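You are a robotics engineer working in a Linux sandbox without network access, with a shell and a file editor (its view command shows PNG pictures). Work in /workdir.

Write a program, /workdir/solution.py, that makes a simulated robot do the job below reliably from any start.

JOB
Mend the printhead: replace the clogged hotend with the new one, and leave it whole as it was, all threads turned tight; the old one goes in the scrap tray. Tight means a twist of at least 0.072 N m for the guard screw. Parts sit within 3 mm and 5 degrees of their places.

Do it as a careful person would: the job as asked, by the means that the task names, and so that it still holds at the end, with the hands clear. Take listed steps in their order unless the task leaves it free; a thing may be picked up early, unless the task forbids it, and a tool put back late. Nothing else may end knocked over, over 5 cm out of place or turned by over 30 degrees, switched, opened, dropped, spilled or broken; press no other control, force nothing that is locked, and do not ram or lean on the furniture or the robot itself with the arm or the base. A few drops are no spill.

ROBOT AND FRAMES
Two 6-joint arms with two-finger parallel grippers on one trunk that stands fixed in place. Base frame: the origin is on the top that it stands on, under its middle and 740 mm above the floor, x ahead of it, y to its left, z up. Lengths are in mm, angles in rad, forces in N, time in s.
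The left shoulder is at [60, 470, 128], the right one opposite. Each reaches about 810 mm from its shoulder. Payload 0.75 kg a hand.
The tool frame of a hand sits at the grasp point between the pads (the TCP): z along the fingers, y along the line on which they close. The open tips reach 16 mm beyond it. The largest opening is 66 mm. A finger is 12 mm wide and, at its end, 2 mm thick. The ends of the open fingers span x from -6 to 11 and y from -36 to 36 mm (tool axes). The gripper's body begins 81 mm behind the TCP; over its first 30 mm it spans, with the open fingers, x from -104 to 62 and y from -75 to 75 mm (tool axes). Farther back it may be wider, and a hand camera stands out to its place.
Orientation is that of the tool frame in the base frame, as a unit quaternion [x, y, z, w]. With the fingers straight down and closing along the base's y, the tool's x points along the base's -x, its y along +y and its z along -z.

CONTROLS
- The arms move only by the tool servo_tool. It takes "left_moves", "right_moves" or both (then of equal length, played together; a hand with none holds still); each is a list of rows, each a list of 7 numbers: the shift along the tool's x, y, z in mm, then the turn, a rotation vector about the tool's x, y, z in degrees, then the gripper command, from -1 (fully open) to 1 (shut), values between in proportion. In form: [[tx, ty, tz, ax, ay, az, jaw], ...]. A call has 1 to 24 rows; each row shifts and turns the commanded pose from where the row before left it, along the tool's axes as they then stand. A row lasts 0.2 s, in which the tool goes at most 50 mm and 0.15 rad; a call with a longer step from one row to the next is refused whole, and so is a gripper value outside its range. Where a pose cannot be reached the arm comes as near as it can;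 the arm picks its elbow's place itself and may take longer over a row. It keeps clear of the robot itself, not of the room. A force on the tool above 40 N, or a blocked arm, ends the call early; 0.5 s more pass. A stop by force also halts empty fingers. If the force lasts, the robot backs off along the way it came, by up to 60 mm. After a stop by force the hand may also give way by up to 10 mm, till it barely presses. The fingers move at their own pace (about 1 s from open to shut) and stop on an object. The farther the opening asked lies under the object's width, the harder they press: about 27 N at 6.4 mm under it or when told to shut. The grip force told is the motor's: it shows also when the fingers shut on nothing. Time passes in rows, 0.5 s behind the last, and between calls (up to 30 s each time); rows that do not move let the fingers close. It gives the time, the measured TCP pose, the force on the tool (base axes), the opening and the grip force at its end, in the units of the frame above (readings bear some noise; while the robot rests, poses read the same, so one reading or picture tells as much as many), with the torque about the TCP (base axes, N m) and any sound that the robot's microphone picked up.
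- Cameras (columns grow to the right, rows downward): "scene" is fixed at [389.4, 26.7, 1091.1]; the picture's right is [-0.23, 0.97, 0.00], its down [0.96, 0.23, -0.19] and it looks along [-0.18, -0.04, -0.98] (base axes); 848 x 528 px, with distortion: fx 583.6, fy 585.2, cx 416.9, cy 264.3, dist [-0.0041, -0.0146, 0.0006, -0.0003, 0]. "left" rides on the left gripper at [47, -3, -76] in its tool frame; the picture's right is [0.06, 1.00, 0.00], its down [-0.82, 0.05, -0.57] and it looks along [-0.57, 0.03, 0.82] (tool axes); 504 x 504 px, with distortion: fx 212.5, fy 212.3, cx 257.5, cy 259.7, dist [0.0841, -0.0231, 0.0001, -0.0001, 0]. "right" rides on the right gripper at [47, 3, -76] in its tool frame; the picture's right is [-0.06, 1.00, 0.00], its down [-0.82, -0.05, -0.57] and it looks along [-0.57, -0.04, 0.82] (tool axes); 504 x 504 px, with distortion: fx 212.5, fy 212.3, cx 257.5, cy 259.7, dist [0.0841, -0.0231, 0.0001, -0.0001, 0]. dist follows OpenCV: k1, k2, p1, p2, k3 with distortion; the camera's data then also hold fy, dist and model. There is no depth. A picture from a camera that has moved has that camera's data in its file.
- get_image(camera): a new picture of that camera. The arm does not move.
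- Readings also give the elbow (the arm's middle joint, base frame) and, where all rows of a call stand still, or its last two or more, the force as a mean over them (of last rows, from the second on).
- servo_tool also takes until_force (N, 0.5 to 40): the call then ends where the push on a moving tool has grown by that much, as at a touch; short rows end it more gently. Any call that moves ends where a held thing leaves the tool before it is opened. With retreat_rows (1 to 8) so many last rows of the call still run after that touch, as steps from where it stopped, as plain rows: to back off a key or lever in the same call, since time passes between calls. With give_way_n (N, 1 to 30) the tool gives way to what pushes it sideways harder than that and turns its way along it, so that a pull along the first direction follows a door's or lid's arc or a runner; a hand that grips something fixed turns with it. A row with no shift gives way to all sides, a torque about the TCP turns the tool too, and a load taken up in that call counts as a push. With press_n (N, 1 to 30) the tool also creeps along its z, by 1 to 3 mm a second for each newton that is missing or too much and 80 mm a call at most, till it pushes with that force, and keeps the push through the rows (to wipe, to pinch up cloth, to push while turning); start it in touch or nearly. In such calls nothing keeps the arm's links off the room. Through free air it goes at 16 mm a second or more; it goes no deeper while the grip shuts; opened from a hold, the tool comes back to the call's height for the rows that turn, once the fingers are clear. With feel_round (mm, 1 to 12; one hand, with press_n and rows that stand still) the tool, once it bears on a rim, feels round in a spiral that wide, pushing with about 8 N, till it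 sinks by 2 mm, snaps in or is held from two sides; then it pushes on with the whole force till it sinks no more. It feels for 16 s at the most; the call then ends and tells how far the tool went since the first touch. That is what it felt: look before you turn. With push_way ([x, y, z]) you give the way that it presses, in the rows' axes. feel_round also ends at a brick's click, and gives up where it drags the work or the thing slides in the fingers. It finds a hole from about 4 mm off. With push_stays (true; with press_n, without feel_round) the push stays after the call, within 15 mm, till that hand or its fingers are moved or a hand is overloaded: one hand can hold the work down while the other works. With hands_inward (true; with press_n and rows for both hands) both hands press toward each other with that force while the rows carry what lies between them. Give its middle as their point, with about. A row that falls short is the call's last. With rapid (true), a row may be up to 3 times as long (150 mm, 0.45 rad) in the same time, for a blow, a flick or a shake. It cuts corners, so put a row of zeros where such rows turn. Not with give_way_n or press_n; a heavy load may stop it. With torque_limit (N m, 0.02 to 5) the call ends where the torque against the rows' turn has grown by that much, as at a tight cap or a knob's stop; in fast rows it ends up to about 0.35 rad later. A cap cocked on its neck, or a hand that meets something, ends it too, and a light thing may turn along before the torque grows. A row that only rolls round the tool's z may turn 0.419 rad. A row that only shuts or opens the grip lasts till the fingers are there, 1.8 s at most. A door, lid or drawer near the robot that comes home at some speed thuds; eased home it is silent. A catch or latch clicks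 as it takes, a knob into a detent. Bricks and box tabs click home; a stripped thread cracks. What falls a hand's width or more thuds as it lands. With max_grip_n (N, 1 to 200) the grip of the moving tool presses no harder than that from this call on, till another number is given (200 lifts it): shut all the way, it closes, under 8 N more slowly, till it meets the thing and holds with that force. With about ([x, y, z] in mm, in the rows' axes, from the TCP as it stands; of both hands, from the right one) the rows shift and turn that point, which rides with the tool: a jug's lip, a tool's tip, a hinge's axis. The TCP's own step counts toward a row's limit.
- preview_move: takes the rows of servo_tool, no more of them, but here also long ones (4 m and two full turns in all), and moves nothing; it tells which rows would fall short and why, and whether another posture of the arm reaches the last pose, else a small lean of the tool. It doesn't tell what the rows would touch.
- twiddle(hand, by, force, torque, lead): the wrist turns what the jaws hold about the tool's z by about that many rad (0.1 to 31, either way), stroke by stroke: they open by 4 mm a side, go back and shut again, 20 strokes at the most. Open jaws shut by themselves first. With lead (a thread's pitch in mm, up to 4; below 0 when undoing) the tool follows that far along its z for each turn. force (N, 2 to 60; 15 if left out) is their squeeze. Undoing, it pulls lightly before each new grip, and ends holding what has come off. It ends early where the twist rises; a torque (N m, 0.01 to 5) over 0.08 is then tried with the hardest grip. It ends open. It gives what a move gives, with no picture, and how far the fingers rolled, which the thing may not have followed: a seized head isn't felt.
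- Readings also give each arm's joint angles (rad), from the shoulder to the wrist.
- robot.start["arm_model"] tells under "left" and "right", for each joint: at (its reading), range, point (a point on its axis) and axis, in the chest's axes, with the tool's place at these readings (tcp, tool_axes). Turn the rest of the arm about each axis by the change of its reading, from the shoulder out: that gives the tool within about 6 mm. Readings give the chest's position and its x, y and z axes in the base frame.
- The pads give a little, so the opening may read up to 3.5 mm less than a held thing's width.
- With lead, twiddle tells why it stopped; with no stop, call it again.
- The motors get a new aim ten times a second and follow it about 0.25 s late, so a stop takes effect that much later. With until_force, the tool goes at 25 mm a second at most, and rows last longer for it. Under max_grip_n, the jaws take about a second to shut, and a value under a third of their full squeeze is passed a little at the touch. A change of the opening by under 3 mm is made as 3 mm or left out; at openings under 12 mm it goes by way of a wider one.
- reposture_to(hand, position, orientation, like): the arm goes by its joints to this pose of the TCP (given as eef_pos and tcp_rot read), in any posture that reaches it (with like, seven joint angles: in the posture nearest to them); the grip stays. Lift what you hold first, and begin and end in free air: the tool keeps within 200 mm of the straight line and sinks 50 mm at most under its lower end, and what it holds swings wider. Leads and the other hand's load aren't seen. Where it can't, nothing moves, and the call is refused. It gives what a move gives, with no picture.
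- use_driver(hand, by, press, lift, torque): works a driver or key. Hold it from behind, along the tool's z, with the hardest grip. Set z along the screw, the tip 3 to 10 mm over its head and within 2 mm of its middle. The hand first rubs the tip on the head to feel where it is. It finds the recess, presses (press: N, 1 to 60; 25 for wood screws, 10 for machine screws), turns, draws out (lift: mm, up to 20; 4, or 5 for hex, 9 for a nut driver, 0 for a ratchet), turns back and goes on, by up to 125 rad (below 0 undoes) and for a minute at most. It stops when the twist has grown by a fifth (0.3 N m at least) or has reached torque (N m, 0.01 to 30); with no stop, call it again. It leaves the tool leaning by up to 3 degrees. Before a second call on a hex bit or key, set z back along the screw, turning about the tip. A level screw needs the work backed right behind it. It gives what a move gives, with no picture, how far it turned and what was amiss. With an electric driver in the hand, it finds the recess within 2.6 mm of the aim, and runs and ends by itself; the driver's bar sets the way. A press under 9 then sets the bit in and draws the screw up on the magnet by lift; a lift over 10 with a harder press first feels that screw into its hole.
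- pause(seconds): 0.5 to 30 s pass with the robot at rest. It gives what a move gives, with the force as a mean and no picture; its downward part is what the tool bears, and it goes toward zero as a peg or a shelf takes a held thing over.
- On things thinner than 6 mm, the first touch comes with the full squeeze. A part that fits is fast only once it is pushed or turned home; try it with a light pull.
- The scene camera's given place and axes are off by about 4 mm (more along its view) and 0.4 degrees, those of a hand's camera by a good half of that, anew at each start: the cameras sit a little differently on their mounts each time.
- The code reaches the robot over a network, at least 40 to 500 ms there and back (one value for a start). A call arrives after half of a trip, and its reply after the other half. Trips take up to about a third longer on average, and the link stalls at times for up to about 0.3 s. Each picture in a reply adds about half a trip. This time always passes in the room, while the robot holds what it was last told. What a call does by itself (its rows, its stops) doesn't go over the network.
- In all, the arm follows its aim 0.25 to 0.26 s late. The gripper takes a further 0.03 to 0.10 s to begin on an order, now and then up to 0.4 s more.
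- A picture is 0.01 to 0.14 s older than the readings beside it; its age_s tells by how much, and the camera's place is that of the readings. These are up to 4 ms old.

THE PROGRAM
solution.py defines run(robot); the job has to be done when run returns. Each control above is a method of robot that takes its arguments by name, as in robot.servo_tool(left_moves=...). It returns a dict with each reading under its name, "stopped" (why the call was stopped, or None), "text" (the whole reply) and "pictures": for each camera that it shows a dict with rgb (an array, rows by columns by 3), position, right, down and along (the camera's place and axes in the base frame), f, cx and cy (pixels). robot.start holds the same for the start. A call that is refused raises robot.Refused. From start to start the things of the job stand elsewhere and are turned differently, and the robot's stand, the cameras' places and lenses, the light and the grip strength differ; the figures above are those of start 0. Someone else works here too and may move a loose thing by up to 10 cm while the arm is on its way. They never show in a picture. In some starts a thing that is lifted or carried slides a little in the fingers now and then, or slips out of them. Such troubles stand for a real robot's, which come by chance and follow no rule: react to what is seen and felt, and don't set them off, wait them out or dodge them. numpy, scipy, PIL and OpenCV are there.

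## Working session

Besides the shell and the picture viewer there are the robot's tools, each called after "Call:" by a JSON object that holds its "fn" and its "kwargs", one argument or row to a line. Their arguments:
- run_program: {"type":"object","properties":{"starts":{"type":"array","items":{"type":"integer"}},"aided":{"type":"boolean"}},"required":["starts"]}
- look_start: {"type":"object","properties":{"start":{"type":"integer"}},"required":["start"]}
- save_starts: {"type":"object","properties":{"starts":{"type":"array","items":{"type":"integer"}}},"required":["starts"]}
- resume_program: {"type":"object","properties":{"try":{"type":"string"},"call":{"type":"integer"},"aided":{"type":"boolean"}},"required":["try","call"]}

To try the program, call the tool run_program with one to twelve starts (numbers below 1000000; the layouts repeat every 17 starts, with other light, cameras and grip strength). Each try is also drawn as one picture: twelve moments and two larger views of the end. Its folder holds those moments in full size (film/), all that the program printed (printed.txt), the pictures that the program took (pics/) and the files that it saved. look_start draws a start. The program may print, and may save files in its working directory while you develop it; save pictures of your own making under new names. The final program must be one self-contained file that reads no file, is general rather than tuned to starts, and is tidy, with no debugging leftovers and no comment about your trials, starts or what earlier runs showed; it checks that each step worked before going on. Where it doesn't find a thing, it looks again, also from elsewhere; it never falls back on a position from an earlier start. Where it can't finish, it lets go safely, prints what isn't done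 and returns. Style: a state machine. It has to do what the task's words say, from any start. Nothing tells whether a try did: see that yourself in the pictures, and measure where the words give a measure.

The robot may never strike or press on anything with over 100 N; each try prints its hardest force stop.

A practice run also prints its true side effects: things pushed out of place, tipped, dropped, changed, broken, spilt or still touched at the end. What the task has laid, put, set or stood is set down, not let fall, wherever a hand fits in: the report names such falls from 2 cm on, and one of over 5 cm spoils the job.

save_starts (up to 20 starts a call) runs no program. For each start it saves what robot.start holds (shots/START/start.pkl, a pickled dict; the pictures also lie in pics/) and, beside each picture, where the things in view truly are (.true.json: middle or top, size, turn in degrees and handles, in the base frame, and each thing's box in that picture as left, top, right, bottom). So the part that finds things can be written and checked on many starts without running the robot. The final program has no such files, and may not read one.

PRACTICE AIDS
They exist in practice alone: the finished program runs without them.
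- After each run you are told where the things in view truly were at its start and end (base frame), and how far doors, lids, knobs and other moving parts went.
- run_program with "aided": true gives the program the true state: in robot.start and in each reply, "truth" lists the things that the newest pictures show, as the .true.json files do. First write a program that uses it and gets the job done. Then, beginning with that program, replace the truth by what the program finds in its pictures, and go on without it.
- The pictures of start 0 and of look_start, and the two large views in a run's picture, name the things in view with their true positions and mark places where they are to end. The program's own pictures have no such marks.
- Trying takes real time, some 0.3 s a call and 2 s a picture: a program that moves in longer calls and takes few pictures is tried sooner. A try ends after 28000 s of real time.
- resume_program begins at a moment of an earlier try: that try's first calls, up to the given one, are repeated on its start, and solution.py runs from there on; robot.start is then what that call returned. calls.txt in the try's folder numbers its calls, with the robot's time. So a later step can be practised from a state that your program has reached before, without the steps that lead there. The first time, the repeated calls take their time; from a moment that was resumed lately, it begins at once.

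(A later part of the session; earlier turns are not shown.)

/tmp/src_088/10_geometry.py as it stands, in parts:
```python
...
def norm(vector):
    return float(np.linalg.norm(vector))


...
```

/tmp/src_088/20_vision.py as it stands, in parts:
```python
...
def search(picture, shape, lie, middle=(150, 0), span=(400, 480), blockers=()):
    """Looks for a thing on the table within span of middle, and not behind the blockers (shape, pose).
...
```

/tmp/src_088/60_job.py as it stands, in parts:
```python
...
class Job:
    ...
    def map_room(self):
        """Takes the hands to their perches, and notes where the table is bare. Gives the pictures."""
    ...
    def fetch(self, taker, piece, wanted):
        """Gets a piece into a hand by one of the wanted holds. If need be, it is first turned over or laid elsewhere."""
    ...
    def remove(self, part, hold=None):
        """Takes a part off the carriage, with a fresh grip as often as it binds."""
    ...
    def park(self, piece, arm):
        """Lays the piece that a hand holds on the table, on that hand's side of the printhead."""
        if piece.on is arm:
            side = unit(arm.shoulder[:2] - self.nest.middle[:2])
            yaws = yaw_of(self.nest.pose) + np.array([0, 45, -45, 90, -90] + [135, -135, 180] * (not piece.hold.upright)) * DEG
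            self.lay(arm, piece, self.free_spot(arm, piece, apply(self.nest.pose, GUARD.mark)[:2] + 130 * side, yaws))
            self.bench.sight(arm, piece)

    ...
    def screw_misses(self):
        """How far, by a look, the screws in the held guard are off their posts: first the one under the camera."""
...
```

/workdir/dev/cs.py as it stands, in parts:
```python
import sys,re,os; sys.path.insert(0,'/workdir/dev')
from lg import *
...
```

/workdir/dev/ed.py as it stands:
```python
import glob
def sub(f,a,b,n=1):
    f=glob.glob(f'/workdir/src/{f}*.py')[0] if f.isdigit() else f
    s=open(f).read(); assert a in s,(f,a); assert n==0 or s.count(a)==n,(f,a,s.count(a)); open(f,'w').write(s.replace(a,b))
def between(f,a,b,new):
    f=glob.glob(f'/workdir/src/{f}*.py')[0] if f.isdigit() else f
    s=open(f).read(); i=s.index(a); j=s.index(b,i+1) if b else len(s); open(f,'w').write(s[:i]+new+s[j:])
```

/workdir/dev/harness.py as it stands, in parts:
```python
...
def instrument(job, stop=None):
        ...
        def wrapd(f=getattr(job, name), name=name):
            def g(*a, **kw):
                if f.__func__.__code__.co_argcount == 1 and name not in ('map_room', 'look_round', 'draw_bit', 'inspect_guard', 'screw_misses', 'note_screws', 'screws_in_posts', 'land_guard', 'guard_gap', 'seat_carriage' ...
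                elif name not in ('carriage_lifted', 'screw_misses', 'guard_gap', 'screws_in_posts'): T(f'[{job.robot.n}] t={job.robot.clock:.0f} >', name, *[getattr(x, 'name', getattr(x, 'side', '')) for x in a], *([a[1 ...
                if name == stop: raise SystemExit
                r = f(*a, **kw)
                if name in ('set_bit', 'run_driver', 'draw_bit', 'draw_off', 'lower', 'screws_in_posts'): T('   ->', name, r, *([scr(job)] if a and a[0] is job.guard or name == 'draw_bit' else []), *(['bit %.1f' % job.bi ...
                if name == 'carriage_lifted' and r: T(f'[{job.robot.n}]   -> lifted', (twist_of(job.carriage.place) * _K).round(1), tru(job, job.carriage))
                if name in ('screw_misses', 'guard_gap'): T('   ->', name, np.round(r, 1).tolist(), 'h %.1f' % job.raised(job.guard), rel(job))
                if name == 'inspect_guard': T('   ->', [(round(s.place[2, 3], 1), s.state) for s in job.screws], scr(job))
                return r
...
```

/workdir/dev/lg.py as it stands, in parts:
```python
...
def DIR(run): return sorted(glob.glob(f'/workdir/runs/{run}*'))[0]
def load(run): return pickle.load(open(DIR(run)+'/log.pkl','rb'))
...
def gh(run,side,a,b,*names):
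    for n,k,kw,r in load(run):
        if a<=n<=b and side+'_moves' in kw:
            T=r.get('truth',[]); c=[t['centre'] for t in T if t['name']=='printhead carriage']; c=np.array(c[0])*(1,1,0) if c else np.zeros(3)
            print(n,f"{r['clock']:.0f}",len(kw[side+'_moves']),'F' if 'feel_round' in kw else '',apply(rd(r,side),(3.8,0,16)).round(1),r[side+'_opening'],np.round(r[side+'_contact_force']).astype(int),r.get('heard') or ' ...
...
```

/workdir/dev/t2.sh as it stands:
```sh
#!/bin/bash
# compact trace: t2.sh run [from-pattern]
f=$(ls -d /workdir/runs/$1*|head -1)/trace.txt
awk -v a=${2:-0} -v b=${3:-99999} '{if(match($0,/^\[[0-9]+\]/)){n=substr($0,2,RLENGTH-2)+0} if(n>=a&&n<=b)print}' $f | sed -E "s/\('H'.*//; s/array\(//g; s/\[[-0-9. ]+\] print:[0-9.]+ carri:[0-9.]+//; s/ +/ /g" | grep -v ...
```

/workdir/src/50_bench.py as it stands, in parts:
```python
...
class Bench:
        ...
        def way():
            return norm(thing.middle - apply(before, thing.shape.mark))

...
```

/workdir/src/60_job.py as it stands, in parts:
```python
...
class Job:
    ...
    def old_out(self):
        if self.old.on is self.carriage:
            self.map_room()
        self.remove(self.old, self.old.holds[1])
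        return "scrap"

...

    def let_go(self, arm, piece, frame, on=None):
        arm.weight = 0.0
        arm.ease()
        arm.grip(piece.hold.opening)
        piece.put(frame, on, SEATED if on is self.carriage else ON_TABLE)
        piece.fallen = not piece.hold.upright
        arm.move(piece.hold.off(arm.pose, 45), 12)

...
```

```bash
cd /workdir; cat > /tmp/e.py <<'E'
import sys; sys.path.insert(0,'/workdir/dev')
from ed import *
sub('60','''        if self.old.on is self.carriage:
            self.map_room()
        self.remove(self.old''','''        if self.old.on is self.carriage:
            self.clear_printhead()
            self.map_room()
        self.remove(self.old''')
sub('60','''    def let_go(self, arm, piece, frame, on=None):''','''    def clear_printhead(self):
        """Takes away what has fallen beside the printhead, where it is in the hand's way."""
        for part in (self.fan, self.duct, self.clamp):
            if part.fallen and part.place is not None and norm((part.middle - self.nest.middle)[:2]) < 110:
                self.fetch(self.near, part, part.holds[:1])
                self.park(part, self.near)

    def let_go(self, arm, piece, frame, on=None):''')
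E
python3 /tmp/e.py; python3 dev/lint.py | tail -5; sed -i "s/'place_in_tray', 'lose_fan')/'place_in_tray', 'lose_fan', 'clear_printhead')/" dev/harness.py; grep -n "===" runs/088_start53/trace.txt | head -20; dev/t2.sh 088_start53 520 700 190 | grep -n -A40 "land_guard" | head -60
```

```text
undefined set()
unused []
attrs set()
lines 2484 long>130 16
1:=== survey call 0 t=0
10:=== calibrate call 12 t=20
26:=== unscrew call 48 t=78
28:=== take_driver call 48 t=78
62:=== take_driver call 138 t=219
64:=== stow_driver call 138 t=219
73:=== guard_off call 161 t=259
90:=== duct_off call 199 t=308
105:=== clamp_off call 228 t=354
115:=== recover call 254 t=407
128:=== clamp_off call 266 t=420
143:=== old_out call 301 t=481
153:=== scrap call 327 t=514
168:=== new_in call 367 t=578
198:=== clamp_on call 438 t=674
218:=== duct_on call 475 t=743
237:=== fan_on call 509 t=790
239:=== guard_on call 511 t=792
267:=== recover call 569 t=867
276:=== guard_on call 580 t=880
3:[526] t=812 > land_guard
4-[526] t=812 > aim_screws 
5-[530] obs l hoten:0.00 clamp:0.17 duct:0.64 fan:0.00 guard:0.94 est[133.3 73.2 69.3] true[135. 71. 70.] y-90.3/-90.0 t0.1/0 
6-[535] obs l hoten:0.00 clamp:0.00 duct:0.83 fan:0.00 guard:0.91 screw:0.75 screw:0.80 est[159.7 72.3 65.1] true[161. 70. 65.] y-90.7/-91.0 t0.3/0 
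7- -> screw_misses [[-0.3, -0.9], [-0.6, -0.9]] h 11.5 -29 0 49 y-91 t0 | -27 0 65 y-91 t0 | -7 29 66 y-52 t0 | -8 -31 66 y35 t0
8-[541] obs l hoten:0.00 clamp:0.00 duct:1.00 fan:0.00 guard:0.93 screw:0.70 screw:0.80 est[161.2 72.6 63.1] true[163. 70. 63.] y-90.5/-91.0 t0.5/0 
9- -> screw_misses [[1.4, -0.7], [0.9, -0.6]] h 9.6 -29 0 49 y-91 t0 | -25 0 63 y-91 t0 | -6 29 64 y-51 t0 | -6 -31 64 y35 t0
10-[546] obs l hoten:0.00 clamp:0.00 duct:1.00 fan:0.00 guard:0.91 screw:0.75 screw:0.80 est[160.2 72.8 63. ] true[162. 70. 63.] y-90.5/-90.0 t0.2/0 
11- -> screw_misses [[0.4, -0.5], [-0.1, -0.3]] h 9.5 -29 0 49 y-91 t0 | -26 0 63 y-90 t0 | -7 29 64 y-51 t0 | -7 -31 63 y35 t0
12-[552] obs l hoten:0.00 clamp:0.00 duct:0.92 fan:0.00 guard:0.89 screw:0.75 screw:0.80 est[160. 72.1 62.5] true[162. 69. 63.] y-90.4/-90.0 t0.2/0 
13- -> screw_misses [[0.2, -1.2], [-0.3, -1.1]] h 9.0 -29 0 49 y-91 t0 | -26 -1 63 y-90 t0 | -7 28 63 y-51 t0 | -7 -32 63 y35 t0
14-[558] obs l hoten:0.00 clamp:0.00 duct:0.75 fan:0.00 guard:0.72 screw:0.25 screw:0.90 est[159.6 72.4 57.7] true[161. 70. 58.] y-90.7/-91.0 t0.6/1 
15- -> screw_misses [[8.6, 8.5], [-0.3, 0.1]] h 4.1 -29 0 49 y-89 t0 | -27 0 58 y-91 t1 | -3 26 57 y-140 t1 | -7 -30 58 y35 t0
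16- -> screws_in_posts False
17-[559] t=855 > aim_screws 
18-[563] obs l hoten:0.00 clamp:0.05 duct:0.71 fan:0.00 guard:0.93 est[135.2 73. 73. ] true[137. 71. 73.] y-90.6/-90.0 t1.5/2 
19-[569] obs l hoten:0.00 clamp:0.38 duct:0.75 fan:0.00 guard:0.90 screw:0.20 screw:0.75 est[160.7 72.3 65.1] true[162. 70. 65.] y-89.8/-90.0 t0.3/0 
20- -> screw_misses [[8.6, 8.5], [1.4, 1.2]] h 11.4 -29 0 49 y-89 t0 | -26 0 65 y-90 t0 | -2 26 66 y-139 t1 | -6 -29 65 y36 t0
21-[569] ## Trouble: a screw does not hang in the guard
22-=== recover call 569 t=867
23-[573] t=873 > look_round
24-[580] spot electric driver ([ 246., -190.]), -27, [ 0., -0., 1.])) 
25-[580] spot clogged hotend ([ 54., -231.]), 120, [-0., -0., 1.])) est[ 70. -259. 12.7] true[ 71. -261. 15.] y29.8/30.0 t0.1/0
26-=== guard_on call 580 t=880
27-[580] t=880 > install fan guard
28-[580] t=880 > fetch left fan guard 
29-[583] obs l hoten:0.00 clamp:0.00 duct:0.67 fan:0.00 guard:0.88 est[157.8 73.3 75.6] true[159. 71. 76.] y-89.9/-90.0 t0.6/1 
30:[583] t=888 > land_guard
31-[583] t=888 > aim_screws 
32-[587] obs l hoten:0.00 clamp:0.05 duct:0.50 fan:0.00 guard:0.93 est[134.2 72.6 72.9] true[136. 70. 73.] y-89.7/-90.0 t0.5/1 
33-[591] obs l hoten:0.00 clamp:0.00 duct:0.83 fan:0.00 guard:0.91 screw:0.15 screw:0.80 est[159.8 73.5 65.5] true[162. 71. 66.] y-89.8/-90.0 t0.6/0 
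34- -> screw_misses [[8.6, 8.5], [0.8, 2.1]] h 11.9 -29 0 49 y-89 t0 | -26 1 66 y-90 t0 | -2 26 66 y-140 t1 | -6 -28 66 y36 t0
35-[591] ## Trouble: a screw does not hang in the guard
36-=== recover call 591 t=898
37-[595] t=903 > look_round
38-[602] spot electric driver ([ 246., -190.]), -27, [ 0., -0., 1.])) 
39-[602] spot clogged hotend ([ 54., -231.]), 120, [-0., -0., 1.])) est[ 70. -259. 12.7] true[ 71. -261. 15.] y29.8/30.0 t0.1/0
40-=== guard_on call 602 t=910
41-[602] t=910 > install fan guard
42-[602] t=910 > fetch left fan guard 
43-[605] obs l hoten:0.00 clamp:0.00 duct:0.00 fan:0.00 guard:0.91 est[157.9 75.3 73.6] true[160. 73. 74.] y-90.0/-90.0 t0.7/1 
44:[605] t=918 > land_guard
45-[605] t=918 > aim_screws 
46-[609] obs l hoten:0.00 clamp:0.05 duct:0.62 fan:0.00 guard:0.96 est[133.6 72.6 71.6] true[135. 70. 72.] y-89.7/-90.0 t0.8/1 
47-[614] obs l hoten:0.00 clamp:0.00 duct:0.67 fan:0.00 guard:0.91 screw:0.30 screw:0.75 est[159.4 73.1 65.7] true[161. 70. 66.] y-89.9/-90.0 t0.3/0 
48- -> screw_misses [[8.6, 8.5], [0.3, 1.4]] h 12.1 -29 0 49 y-89 t0 | -27 0 66 y-90 t0 | -2 25 66 y-139 t1 | -7 -29 66 y36 t0
49-[614] ## Trouble: a screw does not hang in the guard
50-=== recover call 614 t=929
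51-[618] t=934 > look_round
52-[625] spot electric driver ([ 246., -190.]), -27, [ 0., -0., 1.])) est[ 246.3 -190.2 7.3] true[ 247. -191. 6.] y-117.2/None t1.5/[-0.02, 0.01, 1.0]
53-[625] spot clogged hotend ([ 54., -231.]), 120, [-0., -0., 1.])) est[ 70. -259. 12.7] true[ 71. -261. 15.] y29.8/30.0 t0.1/0
54-=== guard_on call 625 t=941
55-[625] t=941 > install fan guard
56-[625] t=941 > fetch left fan guard 
57-[628] obs l hoten:0.00 clamp:0.38 duct:0.00 fan:0.00 guard:0.91 est[158.2 74.1 71.9] true[160. 71. 72.] y-89.7/-90.0 t1.1/1 
58:[628] t=948 > land_guard
59-[628] t=948 > aim_screws 
60-[632] obs l hoten:0.00 clamp:0.00 duct:0.58 fan:0.00 guard:0.96 est[132.1 72.8 71.5] true[134. 70. 72.] y-90.1/-90.0 t0.2/1 
61-[636] obs l hoten:0.00 clamp:0.00 duct:0.83 fan:0.00 guard:0.90 screw:0.30 screw:0.75 est[159.6 72.5 64. ] true[161. 70. 64.] y-89.9/-90.0 t0.2/0 
62- -> screw_misses [[8.6, 8.5], [0.4, 1.0]] h 10.4 -29 0 49 y-89 t0 | -27 0 64 y-90 t0 | -2 24 64 y-139 t3 | -7 -29 64 y36 t0
```

```bash
cd /workdir; cat dev/dips.py; cd dev; python3 dips.py 2>&1 | head -70
```

```text
import sys,re; sys.path.insert(0,'/workdir/dev')
from lg import *
import os
rows=[]
for d in sorted(glob.glob('/workdir/runs/0[78]*')):
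    run=os.path.basename(d)
    if not os.path.exists(d+'/log.pkl') or not os.path.exists(d+'/trace.txt'): continue
    tr=open(d+'/trace.txt').read()
    m=re.search(r'\[(\d+)\] t=\d+ > land_guard',tr)
    if not m or 'def dip' not in open(d+'/solution.py').read(): continue
    a=int(m.group(1)); m2=re.search(r'=== tighten call (\d+)',tr); b=int(m2.group(1)) if m2 else 9999
    L=load(run)
    if L[0][0]>3: continue
    st=pickle.load(open(d+'/start.pkl','rb'))
    class R: start=st
    arms={s:Arm(R,s) for s in('left','right')}
    c={s:arms[s].command for s in arms}; ql={}; pl={}; nrows={}
    for n,k,kw,r in L:
        if k=='reposture_to' and 'left_eef_pos' in r:
            c[kw['hand']]=pose(kw['position'],Rotation.from_quat(kw['orientation']).as_matrix())
        for s in arms:
            mv=kw.get(s+'_moves')
            if mv and s+'_eef_pos' in r:
                c0=c[s]
                for x in mv: c[s]=c[s]@pose(x[:3],np.array(x[3:6])*DEG)
                q=np.delete(r[s+'_joint angles'],2); A=arms[s]
                p=apply(A.forward(q),(3.8,0,16))
                if a<=n<=b and len(mv)==1 and s in ql and r[s+'_opening']<55 and 'feel_round' not in kw:
                    dc=(A.joints(c[s])-A.joints(c0))*1000
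                    if 1<dc[1]<30 and nrows.get(s) in(4,1):
                        print(run,n,s[0],nrows[s],'dc',dc.round().astype(int),'dq',((q-ql[s])*1000).round().astype(int),'c-q',((A.joints(c0)-ql[s])*1000).round().astype(int),'->',((A.joints(c[s])-q)*1000).round().astype(int),'dp',(p-pl[s]).round(1))
                ql[s]=q; pl[s]=p; nrows[s]=len(mv)
079_start17 517 r 4 dc [ -7   4 -10  -3   3  -7] dq [0 7 2 0 2 0] c-q [ 4 -3  1  3  0  5] -> [ -3  -6 -11  -1   0  -2] dp [-0.4 -1.6 -2.6]
079_start17 518 r 1 dc [0 4 0 0 0 0] dq [0 2 0 0 2 0] c-q [ -3  -6 -11  -1   0  -2] -> [ -3  -4 -11  -1  -2  -2] dp [-0.2 -0.5 -0.6]
079_start17 519 r 1 dc [0 2 0 0 0 0] dq [ 0  1 -2  0 -2  0] c-q [ -3  -4 -11  -1  -2  -2] -> [-3 -3 -9 -1  0 -2] dp [0.3 1.1 0.2]
079_start17 522 r 1 dc [0 4 0 0 0 0] dq [-2  7  0  2 -2 -2] c-q [-3 -3 -9 -1  0 -2] -> [-1 -6 -9 -3  2  0] dp [ 0.2 -0.1 -2.2]
079_start19 547 l 4 dc [ 4  3 -8  4  3  9] dq [-2  2  0  0  6  0] c-q [ -5 -13  -1  -1   3  -3] -> [  1 -12 -10   3   1   6] dp [ 0.4  1.6 -0.8]
079_start19 548 l 1 dc [0 3 0 0 0 0] dq [0 0 0 0 0 0] c-q [  1 -12 -10   3   1   6] -> [  1  -9 -10   3   1   6] dp [0. 0. 0.]
079_start19 549 l 1 dc [0 3 0 0 0 0] dq [ 0  3  0  0 -4  0] c-q [  1  -9 -10   3   1   6] -> [  1  -9 -10   3   5   6] dp [ 0.2 -0.6 -1.2]
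079_start19 550 l 1 dc [0 2 0 0 0 0] dq [ 0  5 -2  2  2  0] c-q [  1  -9 -10   3   5   6] -> [  1 -13  -8   1   3   6] dp [-0.4 -0.  -1.5]
079_start19 574 l 4 dc [ 5  3 -8  4  3  8] dq [0 3 0 2 1 0] c-q [-4 -7 -3  1 -2 -6] -> [  0  -7 -11   3   0   2] dp [-0.5  0.3 -1.2]
079_start19 575 l 1 dc [0 3 0 0 0 0] dq [0 2 0 0 0 0] c-q [  0  -7 -11   3   0   2] -> [  0  -6 -11   3   0   2] dp [-0.   0.1 -0.8]
079_start19 576 l 1 dc [0 3 0 0 0 0] dq [0 7 0 1 0 0] c-q [  0  -6 -11   3   0   2] -> [  0 -10 -11   2   0   2] dp [-0.3  0.4 -2.9]
079_start23 568 l 4 dc [ 5  3 -9  3  1  5] dq [ 0  2  0 -2 -5  0] c-q [ -6 -10  -1  -6  -2   0] -> [ -1  -9 -10   0   5   5] dp [ 0.5 -0.9 -0.8]
079_start23 569 l 1 dc [0 3 0 0 0 0] dq [ 0  0  0  0 -2  0] c-q [ -1  -9 -10   0   5   5] -> [ -1  -6 -10   0   7   5] dp [ 0.  -0.4  0. ]
079_start23 570 l 1 dc [0 3 0 0 0 0] dq [ 0  2  1  0 -2  0] c-q [ -1  -6 -10   0   7   5] -> [ -1  -5 -11   0   9   5] dp [-0.   0.1 -1.1]
079_start23 571 l 1 dc [0 2 0 0 0 0] dq [ 0  7 -1  0 11  0] c-q [ -1  -5 -11   0   9   5] -> [ -1 -10 -10   0  -2   5] dp [-0.2  2.5 -2.7]
079_start24 634 l 4 dc [ 4  3 -6  3  4  6] dq [ 0  7  0  0 -1  0] c-q [ -3  -3   1  -3 -11  -6] -> [ 2 -7 -5 -1 -6  1] dp [-0.1  0.2 -2.9]
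079_start24 635 l 1 dc [0 3 0 0 0 0] dq [0 0 0 0 0 0] c-q [ 2 -7 -5 -1 -6  1] -> [ 2 -4 -5 -1 -6  1] dp [0. 0. 0.]
079_start24 636 l 1 dc [0 2 0 0 0 0] dq [ 0  1  2  0 -6  0] c-q [ 2 -4 -5 -1 -6  1] -> [ 2 -3 -7 -1  0  1] dp [ 0.2 -0.5 -1. ]
079_start24 639 l 1 dc [0 3 0 0 0 0] dq [ 0  4  0 -2  0  0] c-q [ 2 -3 -7 -1  0  1] -> [ 2 -4 -7  1  0  1] dp [ 0.3  0.4 -1.7]
079_start24 655 l 4 dc [ 4  3 -6  3  3  6] dq [ 0  7  1  0 -2  0] c-q [-3 -2 -2 -1 -5 -4] -> [ 1 -6 -9  2  0  2] dp [-0.1  0.4 -3.2]
079_start24 656 l 1 dc [0 2 0 0 0 0] dq [0 5 0 1 0 0] c-q [ 1 -6 -9  2  0  2] -> [ 1 -8 -9  1  0  2] dp [-0.3  0.3 -2. ]
079_start25 596 l 4 dc [ 6  3 -9  3  1  7] dq [ 0  5  2  0 -2 -1] c-q [ -7 -12   7   1  -5  -9] -> [ -1 -14  -4   4  -1   0] dp [-0.1  0.6 -2.3]
079_start25 597 l 1 dc [0 3 0 0 0 0] dq [ 0  0  0  0 -2  0] c-q [ -1 -14  -4   4  -1   0] -> [ -1 -10  -4   4   1   0] dp [ 0.1 -0.4 -0. ]
079_start25 598 l 1 dc [0 3 0 0 0 0] dq [0 5 0 0 4 0] c-q [ -1 -10  -4   4   1   0] -> [ -1 -12  -4   4  -3   0] dp [-0.2  1.2 -1.7]
080_start18 650 l 4 dc [  4   3 -10   2   2   6] dq [ 0  5 -2 -2  0  0] c-q [-6 -5 -4 -2  0 -8] -> [ -2  -7 -12   2   3  -2] dp [ 0.4 -0.3 -1.3]
080_start18 651 l 1 dc [0 3 0 0 0 0] dq [ 0  2 -1  0  2  0] c-q [ -2  -7 -12   2   3  -2] -> [ -2  -6 -11   2   1  -2] dp [-0.   0.2 -0.5]
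080_start18 652 l 1 dc [0 3 0 0 0 0] dq [ 0  2  0  0 -2  0] c-q [ -2  -6 -11   2   1  -2] -> [ -2  -5 -11   2   3  -2] dp [ 0.  -0.3 -0.7]
080_start18 657 l 1 dc [0 2 0 0 0 0] dq [ 0  0  0 -2  0  0] c-q [ -2 -17 -11  -2   0  -2] -> [ -2 -15 -11   0   0  -2] dp [0.4 0.  0. ]
080_start18 658 l 1 dc [0 2 0 0 0 0] dq [ 0  0  0  0 -3  0] c-q [ -2 -15 -11   0   0  -2] -> [ -2 -13 -11   0   3  -2] dp [ 0.1 -0.6  0. ]
080_start18 659 l 1 dc [0 2 0 0 0 0] dq [ 0  0  0  0  7 -2] c-q [ -2 -13 -11   0   3  -2] -> [ -2 -10 -11   0  -4   0] dp [-0.2  1.5 -0. ]
080_start18 660 l 1 dc [0 1 0 0 0 0] dq [ 0  0 -2  0  0  0] c-q [ -2 -10 -11   0  -4   0] -> [-2 -9 -9  0 -4  0] dp [ 0.1 -0.7  0.5]
080_start22 666 l 4 dc [ 6  3 -8  3  3  8] dq [ 0  3  2 -2  0  0] c-q [ -6 -14   8  -2  -9  -4] -> [  0 -14  -2   3  -7   5] dp [ 0.1  1.  -1.8]
080_start22 667 l 1 dc [0 3 0 0 0 0] dq [0 0 0 0 0 0] c-q [  0 -14  -2   3  -7   5] -> [  0 -11  -2   3  -7   5] dp [0. 0. 0.]
080_start22 668 l 1 dc [0 3 0 0 0 0] dq [ 0  2  0  0 -2  0] c-q [  0 -11  -2   3  -7   5] -> [  0 -10  -2   3  -5   5] dp [ 0.1 -0.3 -0.8]
080_start22 669 l 1 dc [0 3 0 0 0 0] dq [ 0  3  0  0 -1  6] c-q [  0 -10  -2   3  -5   5] -> [  0 -10  -2   3  -4  -1] dp [-0.  -0.  -1.2]
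080_start29 581 l 4 dc [ 5  3 -9  4  3  6] dq [0 7 1 0 0 7] c-q [-3 -7 -2 -2  0  3] -> [  2 -11 -12   2   2   2] dp [-0.2  0.8 -2.8]
080_start29 584 l 1 dc [0 3 0 0 0 0] dq [ 0  2 -1  0 -2  0] c-q [  2 -11 -12   2   2   2] -> [  2 -10 -11   2   4   2] dp [ 0.2 -0.6 -0.5]
080_start29 585 l 1 dc [0 3 0 0 0 0] dq [ 0  0  0  0 -1  2] c-q [  2 -10 -11   2   4   2] -> [  2  -7 -11   2   5   0] dp [ 0.  -0.2 -0. ]
080_start29 586 l 1 dc [0 3 0 0 0 0] dq [0 5 0 2 8 0] c-q [  2  -7 -11   2   5   0] -> [  2  -9 -11   0  -3   0] dp [-0.9  1.9 -1.8]
080_start30 499 l 4 dc [ 7  3 -8  4  1  7] dq [ 0  5  3 -2  4  0] c-q [-3 -8 -2 -7 -1  1] -> [  3 -10 -12  -1  -3   8] dp [-0.2  2.2 -2.9]
080_start30 500 l 1 dc [0 1 0 0 0 0] dq [ 0  0 -2  0  0  0] c-q [  3 -10 -12  -1  -3   8] -> [  3  -9 -10  -1  -3   8] dp [ 0.2 -0.7  0.5]
080_start30 501 l 1 dc [0 1 0 0 0 0] dq [ 0  0  0  0 -2  0] c-q [  3  -9 -10  -1  -3   8] -> [  3  -8 -10  -1  -1   8] dp [ 0.1 -0.4 -0. ]
080_start30 502 l 1 dc [0 1 0 0 0 0] dq [0 0 0 0 0 0] c-q [  3  -8 -10  -1  -1   8] -> [  3  -6 -10  -1  -1   8] dp [0. 0. 0.]
080_start30 503 l 1 dc [0 1 0 0 0 0] dq [ 0  0  0  0 -3  0] c-q [  3  -6 -10  -1  -1   8] -> [  3  -5 -10  -1   2   8] dp [ 0.2 -0.6 -0. ]
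080_start30 506 l 1 dc [0 2 0 0 0 0] dq [ 0  4  0  0 -2  0] c-q [  3  -5 -10  -1   2   8] -> [  3  -8 -10  -1   4   8] dp [ 0.  -0.2 -1.7]
080_start31 512 l 4 dc [  5   3 -11   2   3   3] dq [0 7 0 0 5 0] c-q [-5 -2 -4  0 -2 -5] -> [ -1  -7 -15   2  -3  -2] dp [-0.4  1.5 -2.9]
080_start31 513 l 1 dc [0 3 0 0 0 0] dq [0 1 0 0 0 0] c-q [ -1  -7 -15   2  -3  -2] -> [ -1  -5 -15   2  -3  -2] dp [-0.   0.1 -0.4]
080_start31 516 l 1 dc [0 3 0 0 0 0] dq [ 0  4 -1 -2 -2  0] c-q [ -1  -5 -15   2  -3  -2] -> [ -1  -6 -14   4  -1  -2] dp [ 0.5 -0.4 -1.4]
080_start31 517 l 1 dc [0 2 0 0 0 0] dq [ 0  0  0  0 -1  0] c-q [ -1  -6 -14   4  -1  -2] -> [ -1  -4 -14   4   0  -2] dp [ 0.  -0.2 -0. ]
080_start31 518 l 1 dc [0 2 0 0 0 0] dq [0 3 0 2 1 0] c-q [ -1  -4 -14   4   0  -2] -> [ -1  -6 -14   2  -1  -2] dp [-0.5  0.3 -1.2]
080_start32 524 l 4 dc [ 6  3 -9  2  2  5] dq [-2  9  2  0  2  0] c-q [-6 -5  0 -3 -3  0] -> [  2 -11 -11  -1  -4   5] dp [ 0.4  1.9 -4.3]
080_start33 489 l 4 dc [ 5  3 -9  2  3  6] dq [0 6 0 0 3 0] c-q [-4 -7  3 -4 -6 -3] -> [  1 -10  -6  -2  -6   2] dp [-0.1  1.  -2.1]
080_start33 490 l 1 dc [0 3 0 0 0 0] dq [0 0 0 0 0 0] c-q [  1 -10  -6  -2  -6   2] -> [ 1 -7 -6 -2 -6  2] dp [0. 0. 0.]
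080_start33 491 l 1 dc [0 3 0 0 0 0] dq [ 0  3  0  0 -7  0] c-q [ 1 -7 -6 -2 -6  2] -> [ 1 -6 -6 -2  1  2] dp [ 0.2 -1.3 -1.1]
080_start33 494 l 1 dc [0 2 0 0 0 0] dq [0 0 0 0 0 0] c-q [ 1 -6 -6 -2  1  2] -> [ 1 -4 -6 -2  1  2] dp [0. 0. 0.]
080_start33 495 l 1 dc [0 2 0 0 0 0] dq [ 1  7  0 -5  4  1] c-q [ 1 -4 -6 -2  1  2] -> [ 0 -9 -6  3 -3  1] dp [ 0.4  1.4 -2.5]
080_start33 524 l 1 dc [0 3 0 0 0 0] dq [0 9 0 0 7 0] c-q [ 0  1 -6  2  1  1] -> [ 0 -5 -6  2 -6  1] dp [-0.3  2.1 -3.3]
080_start44 571 l 4 dc [  4   3 -10   3   3   6] dq [ 0  4  0  2 -4 -2] c-q [ -3 -10   3  -1  -8  -7] -> [  1 -11  -6  -1   0   2] dp [-0.2 -0.7 -1.7]
080_start44 572 l 1 dc [0 3 0 0 0 0] dq [ 0  0  0  0 -1  0] c-q [  1 -11  -6  -1   0   2] -> [ 1 -8 -6 -1  1  2] dp [ 0.1 -0.2  0. ]
080_start44 573 l 1 dc [0 3 0 0 0 0] dq [0 1 0 0 1 0] c-q [ 1 -8 -6 -1  1  2] -> [ 1 -7 -6 -1  0  2] dp [-0.1  0.3 -0.4]
080_start44 574 l 1 dc [0 2 0 0 0 0] dq [0 2 0 0 0 0] c-q [ 1 -7 -6 -1  0  2] -> [ 1 -6 -6 -1  0  2] dp [-0.   0.1 -0.8]
080_start44 575 l 1 dc [0 1 0 0 0 0] dq [0 0 0 0 0 0] c-q [ 1 -6 -6 -1  0  2] -> [ 1 -5 -6 -1  0  2] dp [0. 0. 0.]
080_start44 578 l 1 dc [0 3 0 0 0 0] dq [ 0  5  1  0 -1  0] c-q [ 1 -5 -6 -1  0  2] -> [ 1 -7 -7 -1  1  2] dp [-0.1  0.5 -2.4]
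080_start44 597 l 4 dc [ 4  3 -8  2  3  7] dq [0 7 2 0 2 0] c-q [ -5  -7   1  -1  -6 -10] -> [ -1 -12  -9   1  -5  -3] dp [-0.4  1.5 -3.5]
080_start44 598 l 1 dc [0 2 0 0 0 0] dq [0 0 0 0 0 0] c-q [ -1 -12  -9   1  -5  -3] -> [-1 -9 -9  1 -5 -3] dp [0. 0. 0.]
080_start44 599 l 1 dc [0 1 0 0 0 0] dq [ 0  1  0  0 -2  0] c-q [-1 -9 -9  1 -5 -3] -> [-1 -9 -9  1 -3 -3] dp [ 0.1 -0.4 -0.4]
080_start44 600 l 1 dc [0 1 0 0 0 0] dq [0 0 0 0 0 0] c-q [-1 -9 -9  1 -3 -3] -> [-1 -8 -9  1 -3 -3] dp [0. 0. 0.]
080_start44 601 l 1 dc [0 1 0 0 0 0] dq [ 0  0  0  0 -1  0] c-q [-1 -8 -9  1 -3 -3] -> [-1 -7 -9  1 -2 -3] dp [ 0.1 -0.2  0. ]
080_start44 604 l 1 dc [0 3 0 0 0 0] dq [ 0  0  0  0 -5  0] c-q [-1 -7 -9  1 -2 -3] -> [-1 -4 -9  1  3 -3] dp [ 0.3 -1.   0. ]
080_start44 605 l 1 dc [0 3 0 0 0 0] dq [0 6 0 0 0 0] c-q [-1 -4 -9  1  3 -3] -> [-1 -7 -9  1  3 -3] dp [-0.1  0.4 -2.5]
```

```bash
cd /workdir; for r in runs/086* runs/088* runs/080*; do echo -n "$(basename $r): "; grep -E "screw_misses|screws_in_posts|aim_screws|land_skirt|guard_gap" $r/trace.txt | sed -E 's/.*aim_screws.*/A/; s/.*land_skirt.*/S/; s/.*screws_in_posts True/T/; s/.*screws_in_posts False/F/; s/.*screw_misses (\[\[.*\]\]) h ([0-9.]+).*/\1@\2/; s/.*guard_gap ([-0-9.]+).*/g\1/; s/ //g' | awk '{ if ($0 ~ /^\[\[/) {split($0,a,"@"); if (a[2]>7.3) {last=$0; n++} else {printf "%s(n%d) >%s ", last, n, $0; last=""; n=0} } else printf "%s ", $0}' | sed -E 's/\[\[/(/g; s/\]\]/)/g; s/\],\[/|/g; s/\(n0\) //g' | cut -c1-330; echo; done
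```

```text
086_start34: g0.3 

086_start35: g0.8 g0.7 A (0.8,-0.7|0.3,-0.3)@9.7(n5) >(0.5,-0.4|0.3,-0.1)@5.9 T >(-0.0,-0.1|0.3,-0.5)@3.8 T S g1.3 g0.4 g0.1 

086_start36: g0.5 g1.0 g0.9 A (0.1,-0.5|-0.0,-0.1)@8.9(n2) >(0.2,-0.4|0.0,0.3)@5.8 T >(0.0,-0.2|0.3,-0.4)@3.7 T S g0.2 g0.5 g0.5 

086_start37: g0.5 g0.4 g0.8 g0.7 

086_start38: g0.6 A (-0.5,0.2|0.1,-0.6)@9.7(n3) >(0.5,0.6|-0.2,0.4)@5.9 T >(-0.6,0.2|0.1,-0.4)@4.0 T S g0.6 g0.4 g0.1 

086_start39: g0.6 

086_start40: g0.4 A (0.1,-0.3|-0.4,-0.3)@8.4(n5) >(0.3,-0.5|0.4,-0.4)@6.0 T >(-0.1,-0.9|0.5,-1.2)@4.1 T S g3.1 >(-0.1,-0.8|0.5,-0.4)@3.0 T >(-0.3,-0.6|0.4,-0.3)@3.0 T S g3.8 >(0.2,-0.1|-0.0,1.0)@3.4 T >(0.3,-0.2|-0.1,1.0)@3.4 F A (-0.3,-0.7|-0.6,-0.8)@9.0(n3) >(-0.1,-0.9|0.1,-0.2)@5.8 T >(0.1,-0.5|0.5,-0.7)@3.6 T S g3.9 >(3.9,-3.8|5.9,-2.9)@

086_start41: g0.2 A (0.5,0.1|0.1,0.0)@9.3(n5) >(0.0,-0.2|0.1,-0.3)@5.3 T >(-0.3,0.0|0.5,-0.6)@3.1 T S g0.3 g0.4 g0.1 

086_start42: g0.7 A (-0.2,-1.3|-0.2,-0.9)@9.1(n7) >(-0.1,0.3|0.1,-0.2)@6.0 T >(0.0,0.1|0.1,-0.0)@4.0 T S g0.2 g0.6 g0.1 

086_start43: g0.7 A (0.4,-0.4|0.3,0.1)@8.5(n2) >(8.6,8.5|-0.2,0.7)@5.3 F A A A A A A A A 

088_start45: g0.7 A (0.4,-1.1|0.3,-0.7)@8.5(n2) >(-0.3,0.1|-0.2,0.3)@4.4 T >(-0.3,0.1|-0.1,0.3)@4.3 T S g0.6 g1.0 g0.5 

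088_start46: g0.9 A (0.8,-0.7|0.4,-0.9)@8.5(n7) >(0.0,-0.1|0.1,0.2)@5.8 T >(0.0,-0.1|0.0,-0.1)@4.6 T S g3.6 >(0.3,-0.1|0.4,-0.0)@3.0 T >(0.5,0.1|0.3,0.1)@3.0 T S g0.4 g0.6 g0.2 

088_start47: g0.7 

088_start48: g0.9 A (0.0,1.3|-0.2,0.2)@8.6(n7) >(-1.3,-1.2|-1.3,-2.7)@6.0 F A (-0.1,-0.4|0.1,-0.9)@8.7(n2) >(-0.2,0.2|-0.3,0.1)@6.0 T >(0.2,0.1|0.1,0.0)@3.9 T S g1.1 g1.0 g0.1 

088_start49: g1.1 

088_start50: g1.1 A (-0.6,-1.2|0.0,-0.7)@8.6(n4) >(0.1,-0.4|-0.4,0.4)@6.3 T >(-0.2,-0.4|-0.2,0.1)@4.7 T S g0.7 g0.7 g0.4 

088_start51: g0.1 A (-0.5,-0.5|-0.4,-1.5)@8.7(n2) >(-0.7,-1.2|-0.1,-0.6)@5.9 T >(-0.4,-0.0|0.3,-0.4)@2.9 T S g-0.2 g-0.0 g-0.4 

088_start52: g1.0 A (0.4,-0.9|0.4,-1.1)@8.5(n2) >(0.1,0.5|-0.0,0.3)@6.5 T >(-0.2,0.1|-0.0,-0.1)@4.5 T S g0.7 g0.8 g0.6 

088_start53: g0.4 A (0.2,-1.2|-0.3,-1.1)@9.0(n4) >(8.6,8.5|-0.3,0.1)@4.1 F A A A A A A A A 

088_start54: g0.4 A (0.1,-1.7|0.1,-0.4)@9.4(n5) >(0.2,-0.2|0.1,-0.3)@3.8 T >(0.3,-0.1|0.4,-0.5)@3.8 T S g0.6 g0.2 g-0.1 

080_start18: g0.9 A (0.3,0.3|-0.1,-0.8)@8.3(n3) >(-0.0,-0.4|8.6,8.8)@5.8 F >(-0.3,0.1|8.6,8.8)@6.3 F A A A A A A 

080_start20: g0.6 

080_start21: g0.7 

080_start22: g0.5 A (0.5,-0.7|0.4,-0.6)@8.9(n7) >(-0.6,-0.7|0.0,-0.2)@4.3 T >(-0.3,-0.1|0.1,-0.4)@4.1 T S g0.2 g0.6 g0.4 

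080_start26: g0.7 

080_start28: g0.2 

080_start29: g0.8 A (0.7,-0.5|0.1,-0.0)@8.0(n3) >(-0.1,-0.4|-0.0,-0.1)@5.6 T >(-0.8,0.3|-0.0,-0.3)@4.1 T S g0.7 g0.6 g0.5 

080_start30: g0.6 A (0.4,-0.7|0.0,-0.3)@8.3(n2) >(0.2,-0.5|0.2,-0.3)@5.3 T >(0.3,-0.6|0.4,-0.3)@4.5 T S g0.2 g0.3 g0.1 

080_start31: g0.7 A (0.0,-0.4|0.2,0.1)@9.4(n4) >(-0.1,0.9|0.0,-0.2)@6.0 T >(0.0,0.5|-0.3,0.2)@3.9 T S g0.2 g0.9 g0.6 

080_start32: g0.4 A (0.5,-0.3|0.1,0.3)@7.7(n3) >(0.0,-0.4|0.0,-0.1)@4.2 T >(0.1,-0.5|0.1,-0.2)@4.1 T S g1.5 g0.6 g0.1 

080_start33: g0.3 A (0.2,0.1|0.0,-0.7)@9.0(n2) >(0.1,-0.4|0.1,-0.4)@5.5 T >(-0.1,-0.2|0.2,-0.4)@3.3 T S g3.4 >(-0.7,0.1|-0.2,0.3)@3.3 T >(-0.6,0.1|-0.2,0.3)@3.2 T S g3.5 >(1.0,-0.6|0.3,-0.4)@3.4 T >(0.9,-0.9|0.5,-0.5)@3.4 F T (0.7,-1.1|0.7,-0.7)@7.6(n1) >(0.7,-0.1|0.4,0.3)@4.4 T S g0.7 g0.2 g0.6 

080_start44: g0.2 A (0.4,0.1|0.4,-0.8)@8.8(n2) >(-0.1,0.2|-0.5,-0.9)@6.0 T >(0.1,-0.3|0.3,-1.7)@3.8 F A (-0.1,-0.2|0.0,-0.7)@8.8(n3) >(-0.1,0.0|0.4,-1.0)@6.0 T >(0.2,-0.4|0.4,-1.7)@3.7 F A (0.5,0.3|0.2,-0.5)@8.7(n5) >(0.5,0.6|-0.0,-0.2)@6.4 T >(0.9,-1.0|0.5,-1.7)@4.2 F A (-0.4,0.5|-0.4,-0.2)@8.0(n4) >(-0.1,0.5|-0.3,-0.1)@6.0 T >(0.4,1.2|0.1,
```

```bash
cd /workdir; grep -n -m3 -B1 "8.6, 8" runs/086_start43/trace.txt runs/080_start18/trace.txt | cut -c1-200; cat > /tmp/a.py <<'E'
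from lg import *
import re
for run in ('086_start43','080_start18','088_start53','088_start48'):
    tr=open(DIR(run)+'/trace.txt').read()
    m=re.search(r'\[(\d+)\] obs[^\n]*\n[^\n]*screw_misses[^\n]*\n[^\n]*screws_in_posts False',tr); n=int(m.group(1))
    L=load(run); side='left' if any('left_moves' in kw for a,k,kw,r in L if n-5<a<n) else 'right'
    print(run,side); gh(run,side,n-9,n+1,'fan guard','guard screw')
E
cd dev; PYTHONPATH=$PYTHONPATH:/workdir/dev python3 /tmp/a.py
```

```text
runs/086_start43/trace.txt-222-[483] obs l [ 0.3 -0.3  0.2 -0.1 -0.2  0. ] print:0.80 carri:1.00 hoten:0.00 clamp:0.00 duct:0.92 fan:0.00 guard:0.68 screw:0.35 screw:0.85  est[163.   71.9  58.9] true[
runs/086_start43/trace.txt:223:   -> screw_misses [[8.6, 8.5], [-0.2, 0.7]] h 5.3 -29 0 49 y-91 t0 | -27 0 60 y-91 t3 | -6 26 67 y27 t66 | -7 -30 58 y-41 t0
--
runs/086_start43/trace.txt-227-[492] obs l [ 0.3 -0.3 -0.2 -0.1 -0.3  0.1] print:0.85 carri:1.00 hoten:0.00 clamp:0.00 duct:1.00 fan:0.00 guard:0.84 screw:0.30 screw:0.95  est[163.9  72.   65.9] true[
runs/086_start43/trace.txt:228:   -> screw_misses [[8.6, 8.5], [0.6, 1.6]] h 12.5 -29 -1 49 y-91 t0 | -26 0 66 y-90 t0 | -5 26 72 y30 t63 | -6 -29 66 y-40 t0
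--
runs/086_start43/trace.txt-247-[515] obs l [ 0.7 -0.3  0.2 -0.1 -0.2 -0. ] print:0.85 carri:1.00 hoten:0.00 clamp:0.00 duct:0.83 fan:0.00 guard:0.86 screw:0.30 screw:0.95  est[163.9  71.7  64.8] true[
runs/086_start43/trace.txt:248:   -> screw_misses [[8.6, 8.5], [0.5, 1.2]] h 11.3 -29 -1 49 y-91 t0 | -26 -1 65 y-90 t0 | -5 25 71 y30 t63 | -6 -30 65 y-40 t0
--
runs/080_start18/trace.txt-349-[654] obs l [-0.1 -0.2  0.2  0.1  0.1  0. ] print:0.91 carri:1.00 hoten:0.00 clamp:0.00 duct:0.92 fan:0.00 guard:0.81 screw:0.75 screw:0.20  est[104.4 120.   59.3] true[
runs/080_start18/trace.txt:350:   -> screw_misses [[-0.0, -0.4], [8.6, 8.8]] h 5.8 -30 0 49 y-90 t0 | -26 -2 59 y-88 t1 | -7 30 60 y-142 t1 | -7 -36 59 y37 t5
--
runs/080_start18/trace.txt-352-[662] obs l [ 0.4 -0.1 -0.  -0.1 -0.2 -0. ] print:0.91 carri:1.00 hoten:0.00 clamp:0.00 duct:0.67 fan:0.00 guard:0.94 screw:0.65 screw:0.30  est[104.2 121.   59.9] true[
runs/080_start18/trace.txt:353:   -> screw_misses [[-0.3, 0.1], [8.6, 8.8]] h 6.3 -30 0 49 y-90 t0 | -26 -1 60 y-88 t1 | -7 30 60 y-141 t1 | 49 -100 7 y-11 t180
--
runs/080_start18/trace.txt-357-[672] obs l [-0.1 -0.2 -0.5 -0.1 -0.2 -0. ] print:0.94 carri:1.00 hoten:0.00 clamp:0.12 duct:0.92 fan:0.00 guard:0.89 screw:0.70 screw:0.20  est[104.6 121.8  65.2] true[
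runs/080_start18/trace.txt:358:   -> screw_misses [[1.3, 0.7], [8.6, 8.8]] h 11.7 -30 0 49 y-90 t0 | -26 0 65 y-90 t1 | -6 31 66 y-143 t1 | 49 -100 7 y-11 t180
086_start43 left
475 646 4  [160.5  69.4  60.1] 50.9 [ 0 -1  3]   -27 -1 62 y-90 t0| -8 29 63 y62 t0| -8 -30 63 y-65 t0| 
476 647 4  [161.1  70.4  60.7] 50.9 [ 0 -2  4]   -26 -1 63 y-90 t0| -7 30 64 y62 t0| -7 -30 64 y-65 t0| 
477 649 4  [161.3  70.5  60.8] 50.9 [-1 -1  3]   -26 -1 63 y-90 t0| -7 30 64 y62 t0| -7 -30 64 y-65 t0| 
478 650 4  [160.9  69.7  60.8] 50.9 [-1 -2  3]   -27 -1 63 y-90 t0| -8 29 63 y62 t0| -7 -30 63 y-65 t0| 
481 652 1  [161.   71.3  57.3] 51.1 [-2  7  0]   -27 0 60 y-91 t3| -6 23 68 y10 t89| -7 -30 58 y-41 t0| 
484 656 6  [161.5  69.4  63.3] 50.9 [ 1 -4 -4]   -26 -2 66 y-91 t2| -5 24 73 y28 t65| -7 -31 65 y-40 t2| 
080_start18 left
646 815 4  [103.9 109.5  63.2] 50.8 [ 0 -2  4]   -27 0 63 y-89 t1| -8 31 63 y-146 t1| -8 -30 63 y36 t1| 
647 817 4  [104.5 108.7  62.2] 50.8 [-1 -2  4]   -26 -1 62 y-89 t1| -7 30 62 y-146 t1| -7 -31 62 y37 t1| 
650 819 1  [105.  108.3  60.7] 50.8 [ 0  5 -2]   -26 -1 60 y-89 t1| -7 30 61 y-146 t1| -7 -36 59 y36 t5| 
651 820 1  [105.  108.5  60.5] 50.8 [0 6 1]   -26 -1 60 y-89 t1| -7 30 61 y-146 t1| -7 -36 59 y36 t5| 
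652 821 1  [104.6 108.1  59.6] 51.1 [0 4 0]   -26 -2 59 y-88 t1| -7 30 60 y-142 t1| -7 -36 59 y37 t5| 
655 824 6  [104.6 109.1  60.1] 51.1 [ 0  0 -6]   -26 0 60 y-88 t1| -7 31 60 y-142 t1| -7 -36 60 y36 t5| 
088_start53 left
549 844 4  [156.9  67.4  60.9] 50.9 [0 1 3]   -27 0 63 y-90 t0| -7 29 64 y-51 t0| -8 -31 64 y35 t0| 
550 845 4  [157.5  65.9  60.6] 50.9 [0 0 2]   -26 -1 64 y-90 t0| -7 28 64 y-51 t0| -7 -32 64 y35 t0| 
553 848 1  [157.3  67.5  57.7] 50.9 [-1  7  0]   -27 1 60 y-90 t1| -7 30 61 y-51 t1| -8 -30 60 y35 t1| 
554 849 1  [157.4  66.9  57.6] 50.9 [-1  4  0]   -26 0 60 y-90 t0| -7 29 61 y-51 t0| -7 -31 60 y35 t0| 
555 850 1  [157.5  66.4  57.6] 50.9 [0 6 1]   -26 -1 60 y-90 t0| -7 28 61 y-51 t0| -7 -32 61 y35 t0| 
556 851 1  [157.2  67.4  54.9] 50.9 [-2  8  0]   -27 0 58 y-91 t1| -3 26 58 y-140 t4| -7 -30 58 y35 t0| 
559 855 6  [157.1  66.9  59.8] 50.9 [ 0  0 -5]   -27 0 62 y-91 t2| -3 26 62 y-140 t3| -8 -29 63 y35 t2| 
088_start48 left
580 1067 4  [160.7  65.7  58.3] 50.9 [-1 -2  4]   -27 -2 62 y-91 t1| -8 29 63 y35 t1| -7 -33 63 y-110 t1| 
581 1069 4  [162.1  66.6  59.4] 50.9 [0 0 3]   -26 -1 63 y-91 t0| -6 29 64 y35 t0| -6 -32 64 y-110 t0| 
582 1071 4  [159.7  65.3  59.4] 50.9 [ 0 -1  3]   -28 -3 63 y-91 t1| -9 28 64 y35 t1| -8 -33 64 y-110 t1| 
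583 1073 4  [160.7  64.4  59.8] 50.9 [ 0 -2  4]   -27 -3 64 y-91 t1| -8 27 64 y35 t1| -7 -34 64 y-109 t1| 
584 1074 1  [160.   66.1  57.8] 50.9 [-2  8  0]   -27 -2 62 y-91 t1| -8 29 63 y35 t1| -8 -32 62 y-109 t1| 
585 1075 1  [160.   66.   57.4] 50.9 [0 4 0]   -27 -2 61 y-91 t1| -8 29 62 y35 t1| -8 -32 62 y-109 t1| 
586 1076 1  [160.5  65.2  57.3] 50.9 [-1  2  3]   -27 -3 61 y-91 t1| -8 28 62 y35 t1| -8 -33 62 y-110 t1| 
587 1077 1  [159.5  65.3  55.8] 50.9 [-2  4  1]   -28 -3 60 y-90 t1| -9 28 61 y35 t0| -8 -33 61 y-109 t1| 
590 1082 6  [160.4  65.1  58.3] 50.9 [ 2 -7 -3]   -27 -3 62 y-91 t1| -7 28 63 y35 t1| -8 -33 63 y-110 t1| 
```

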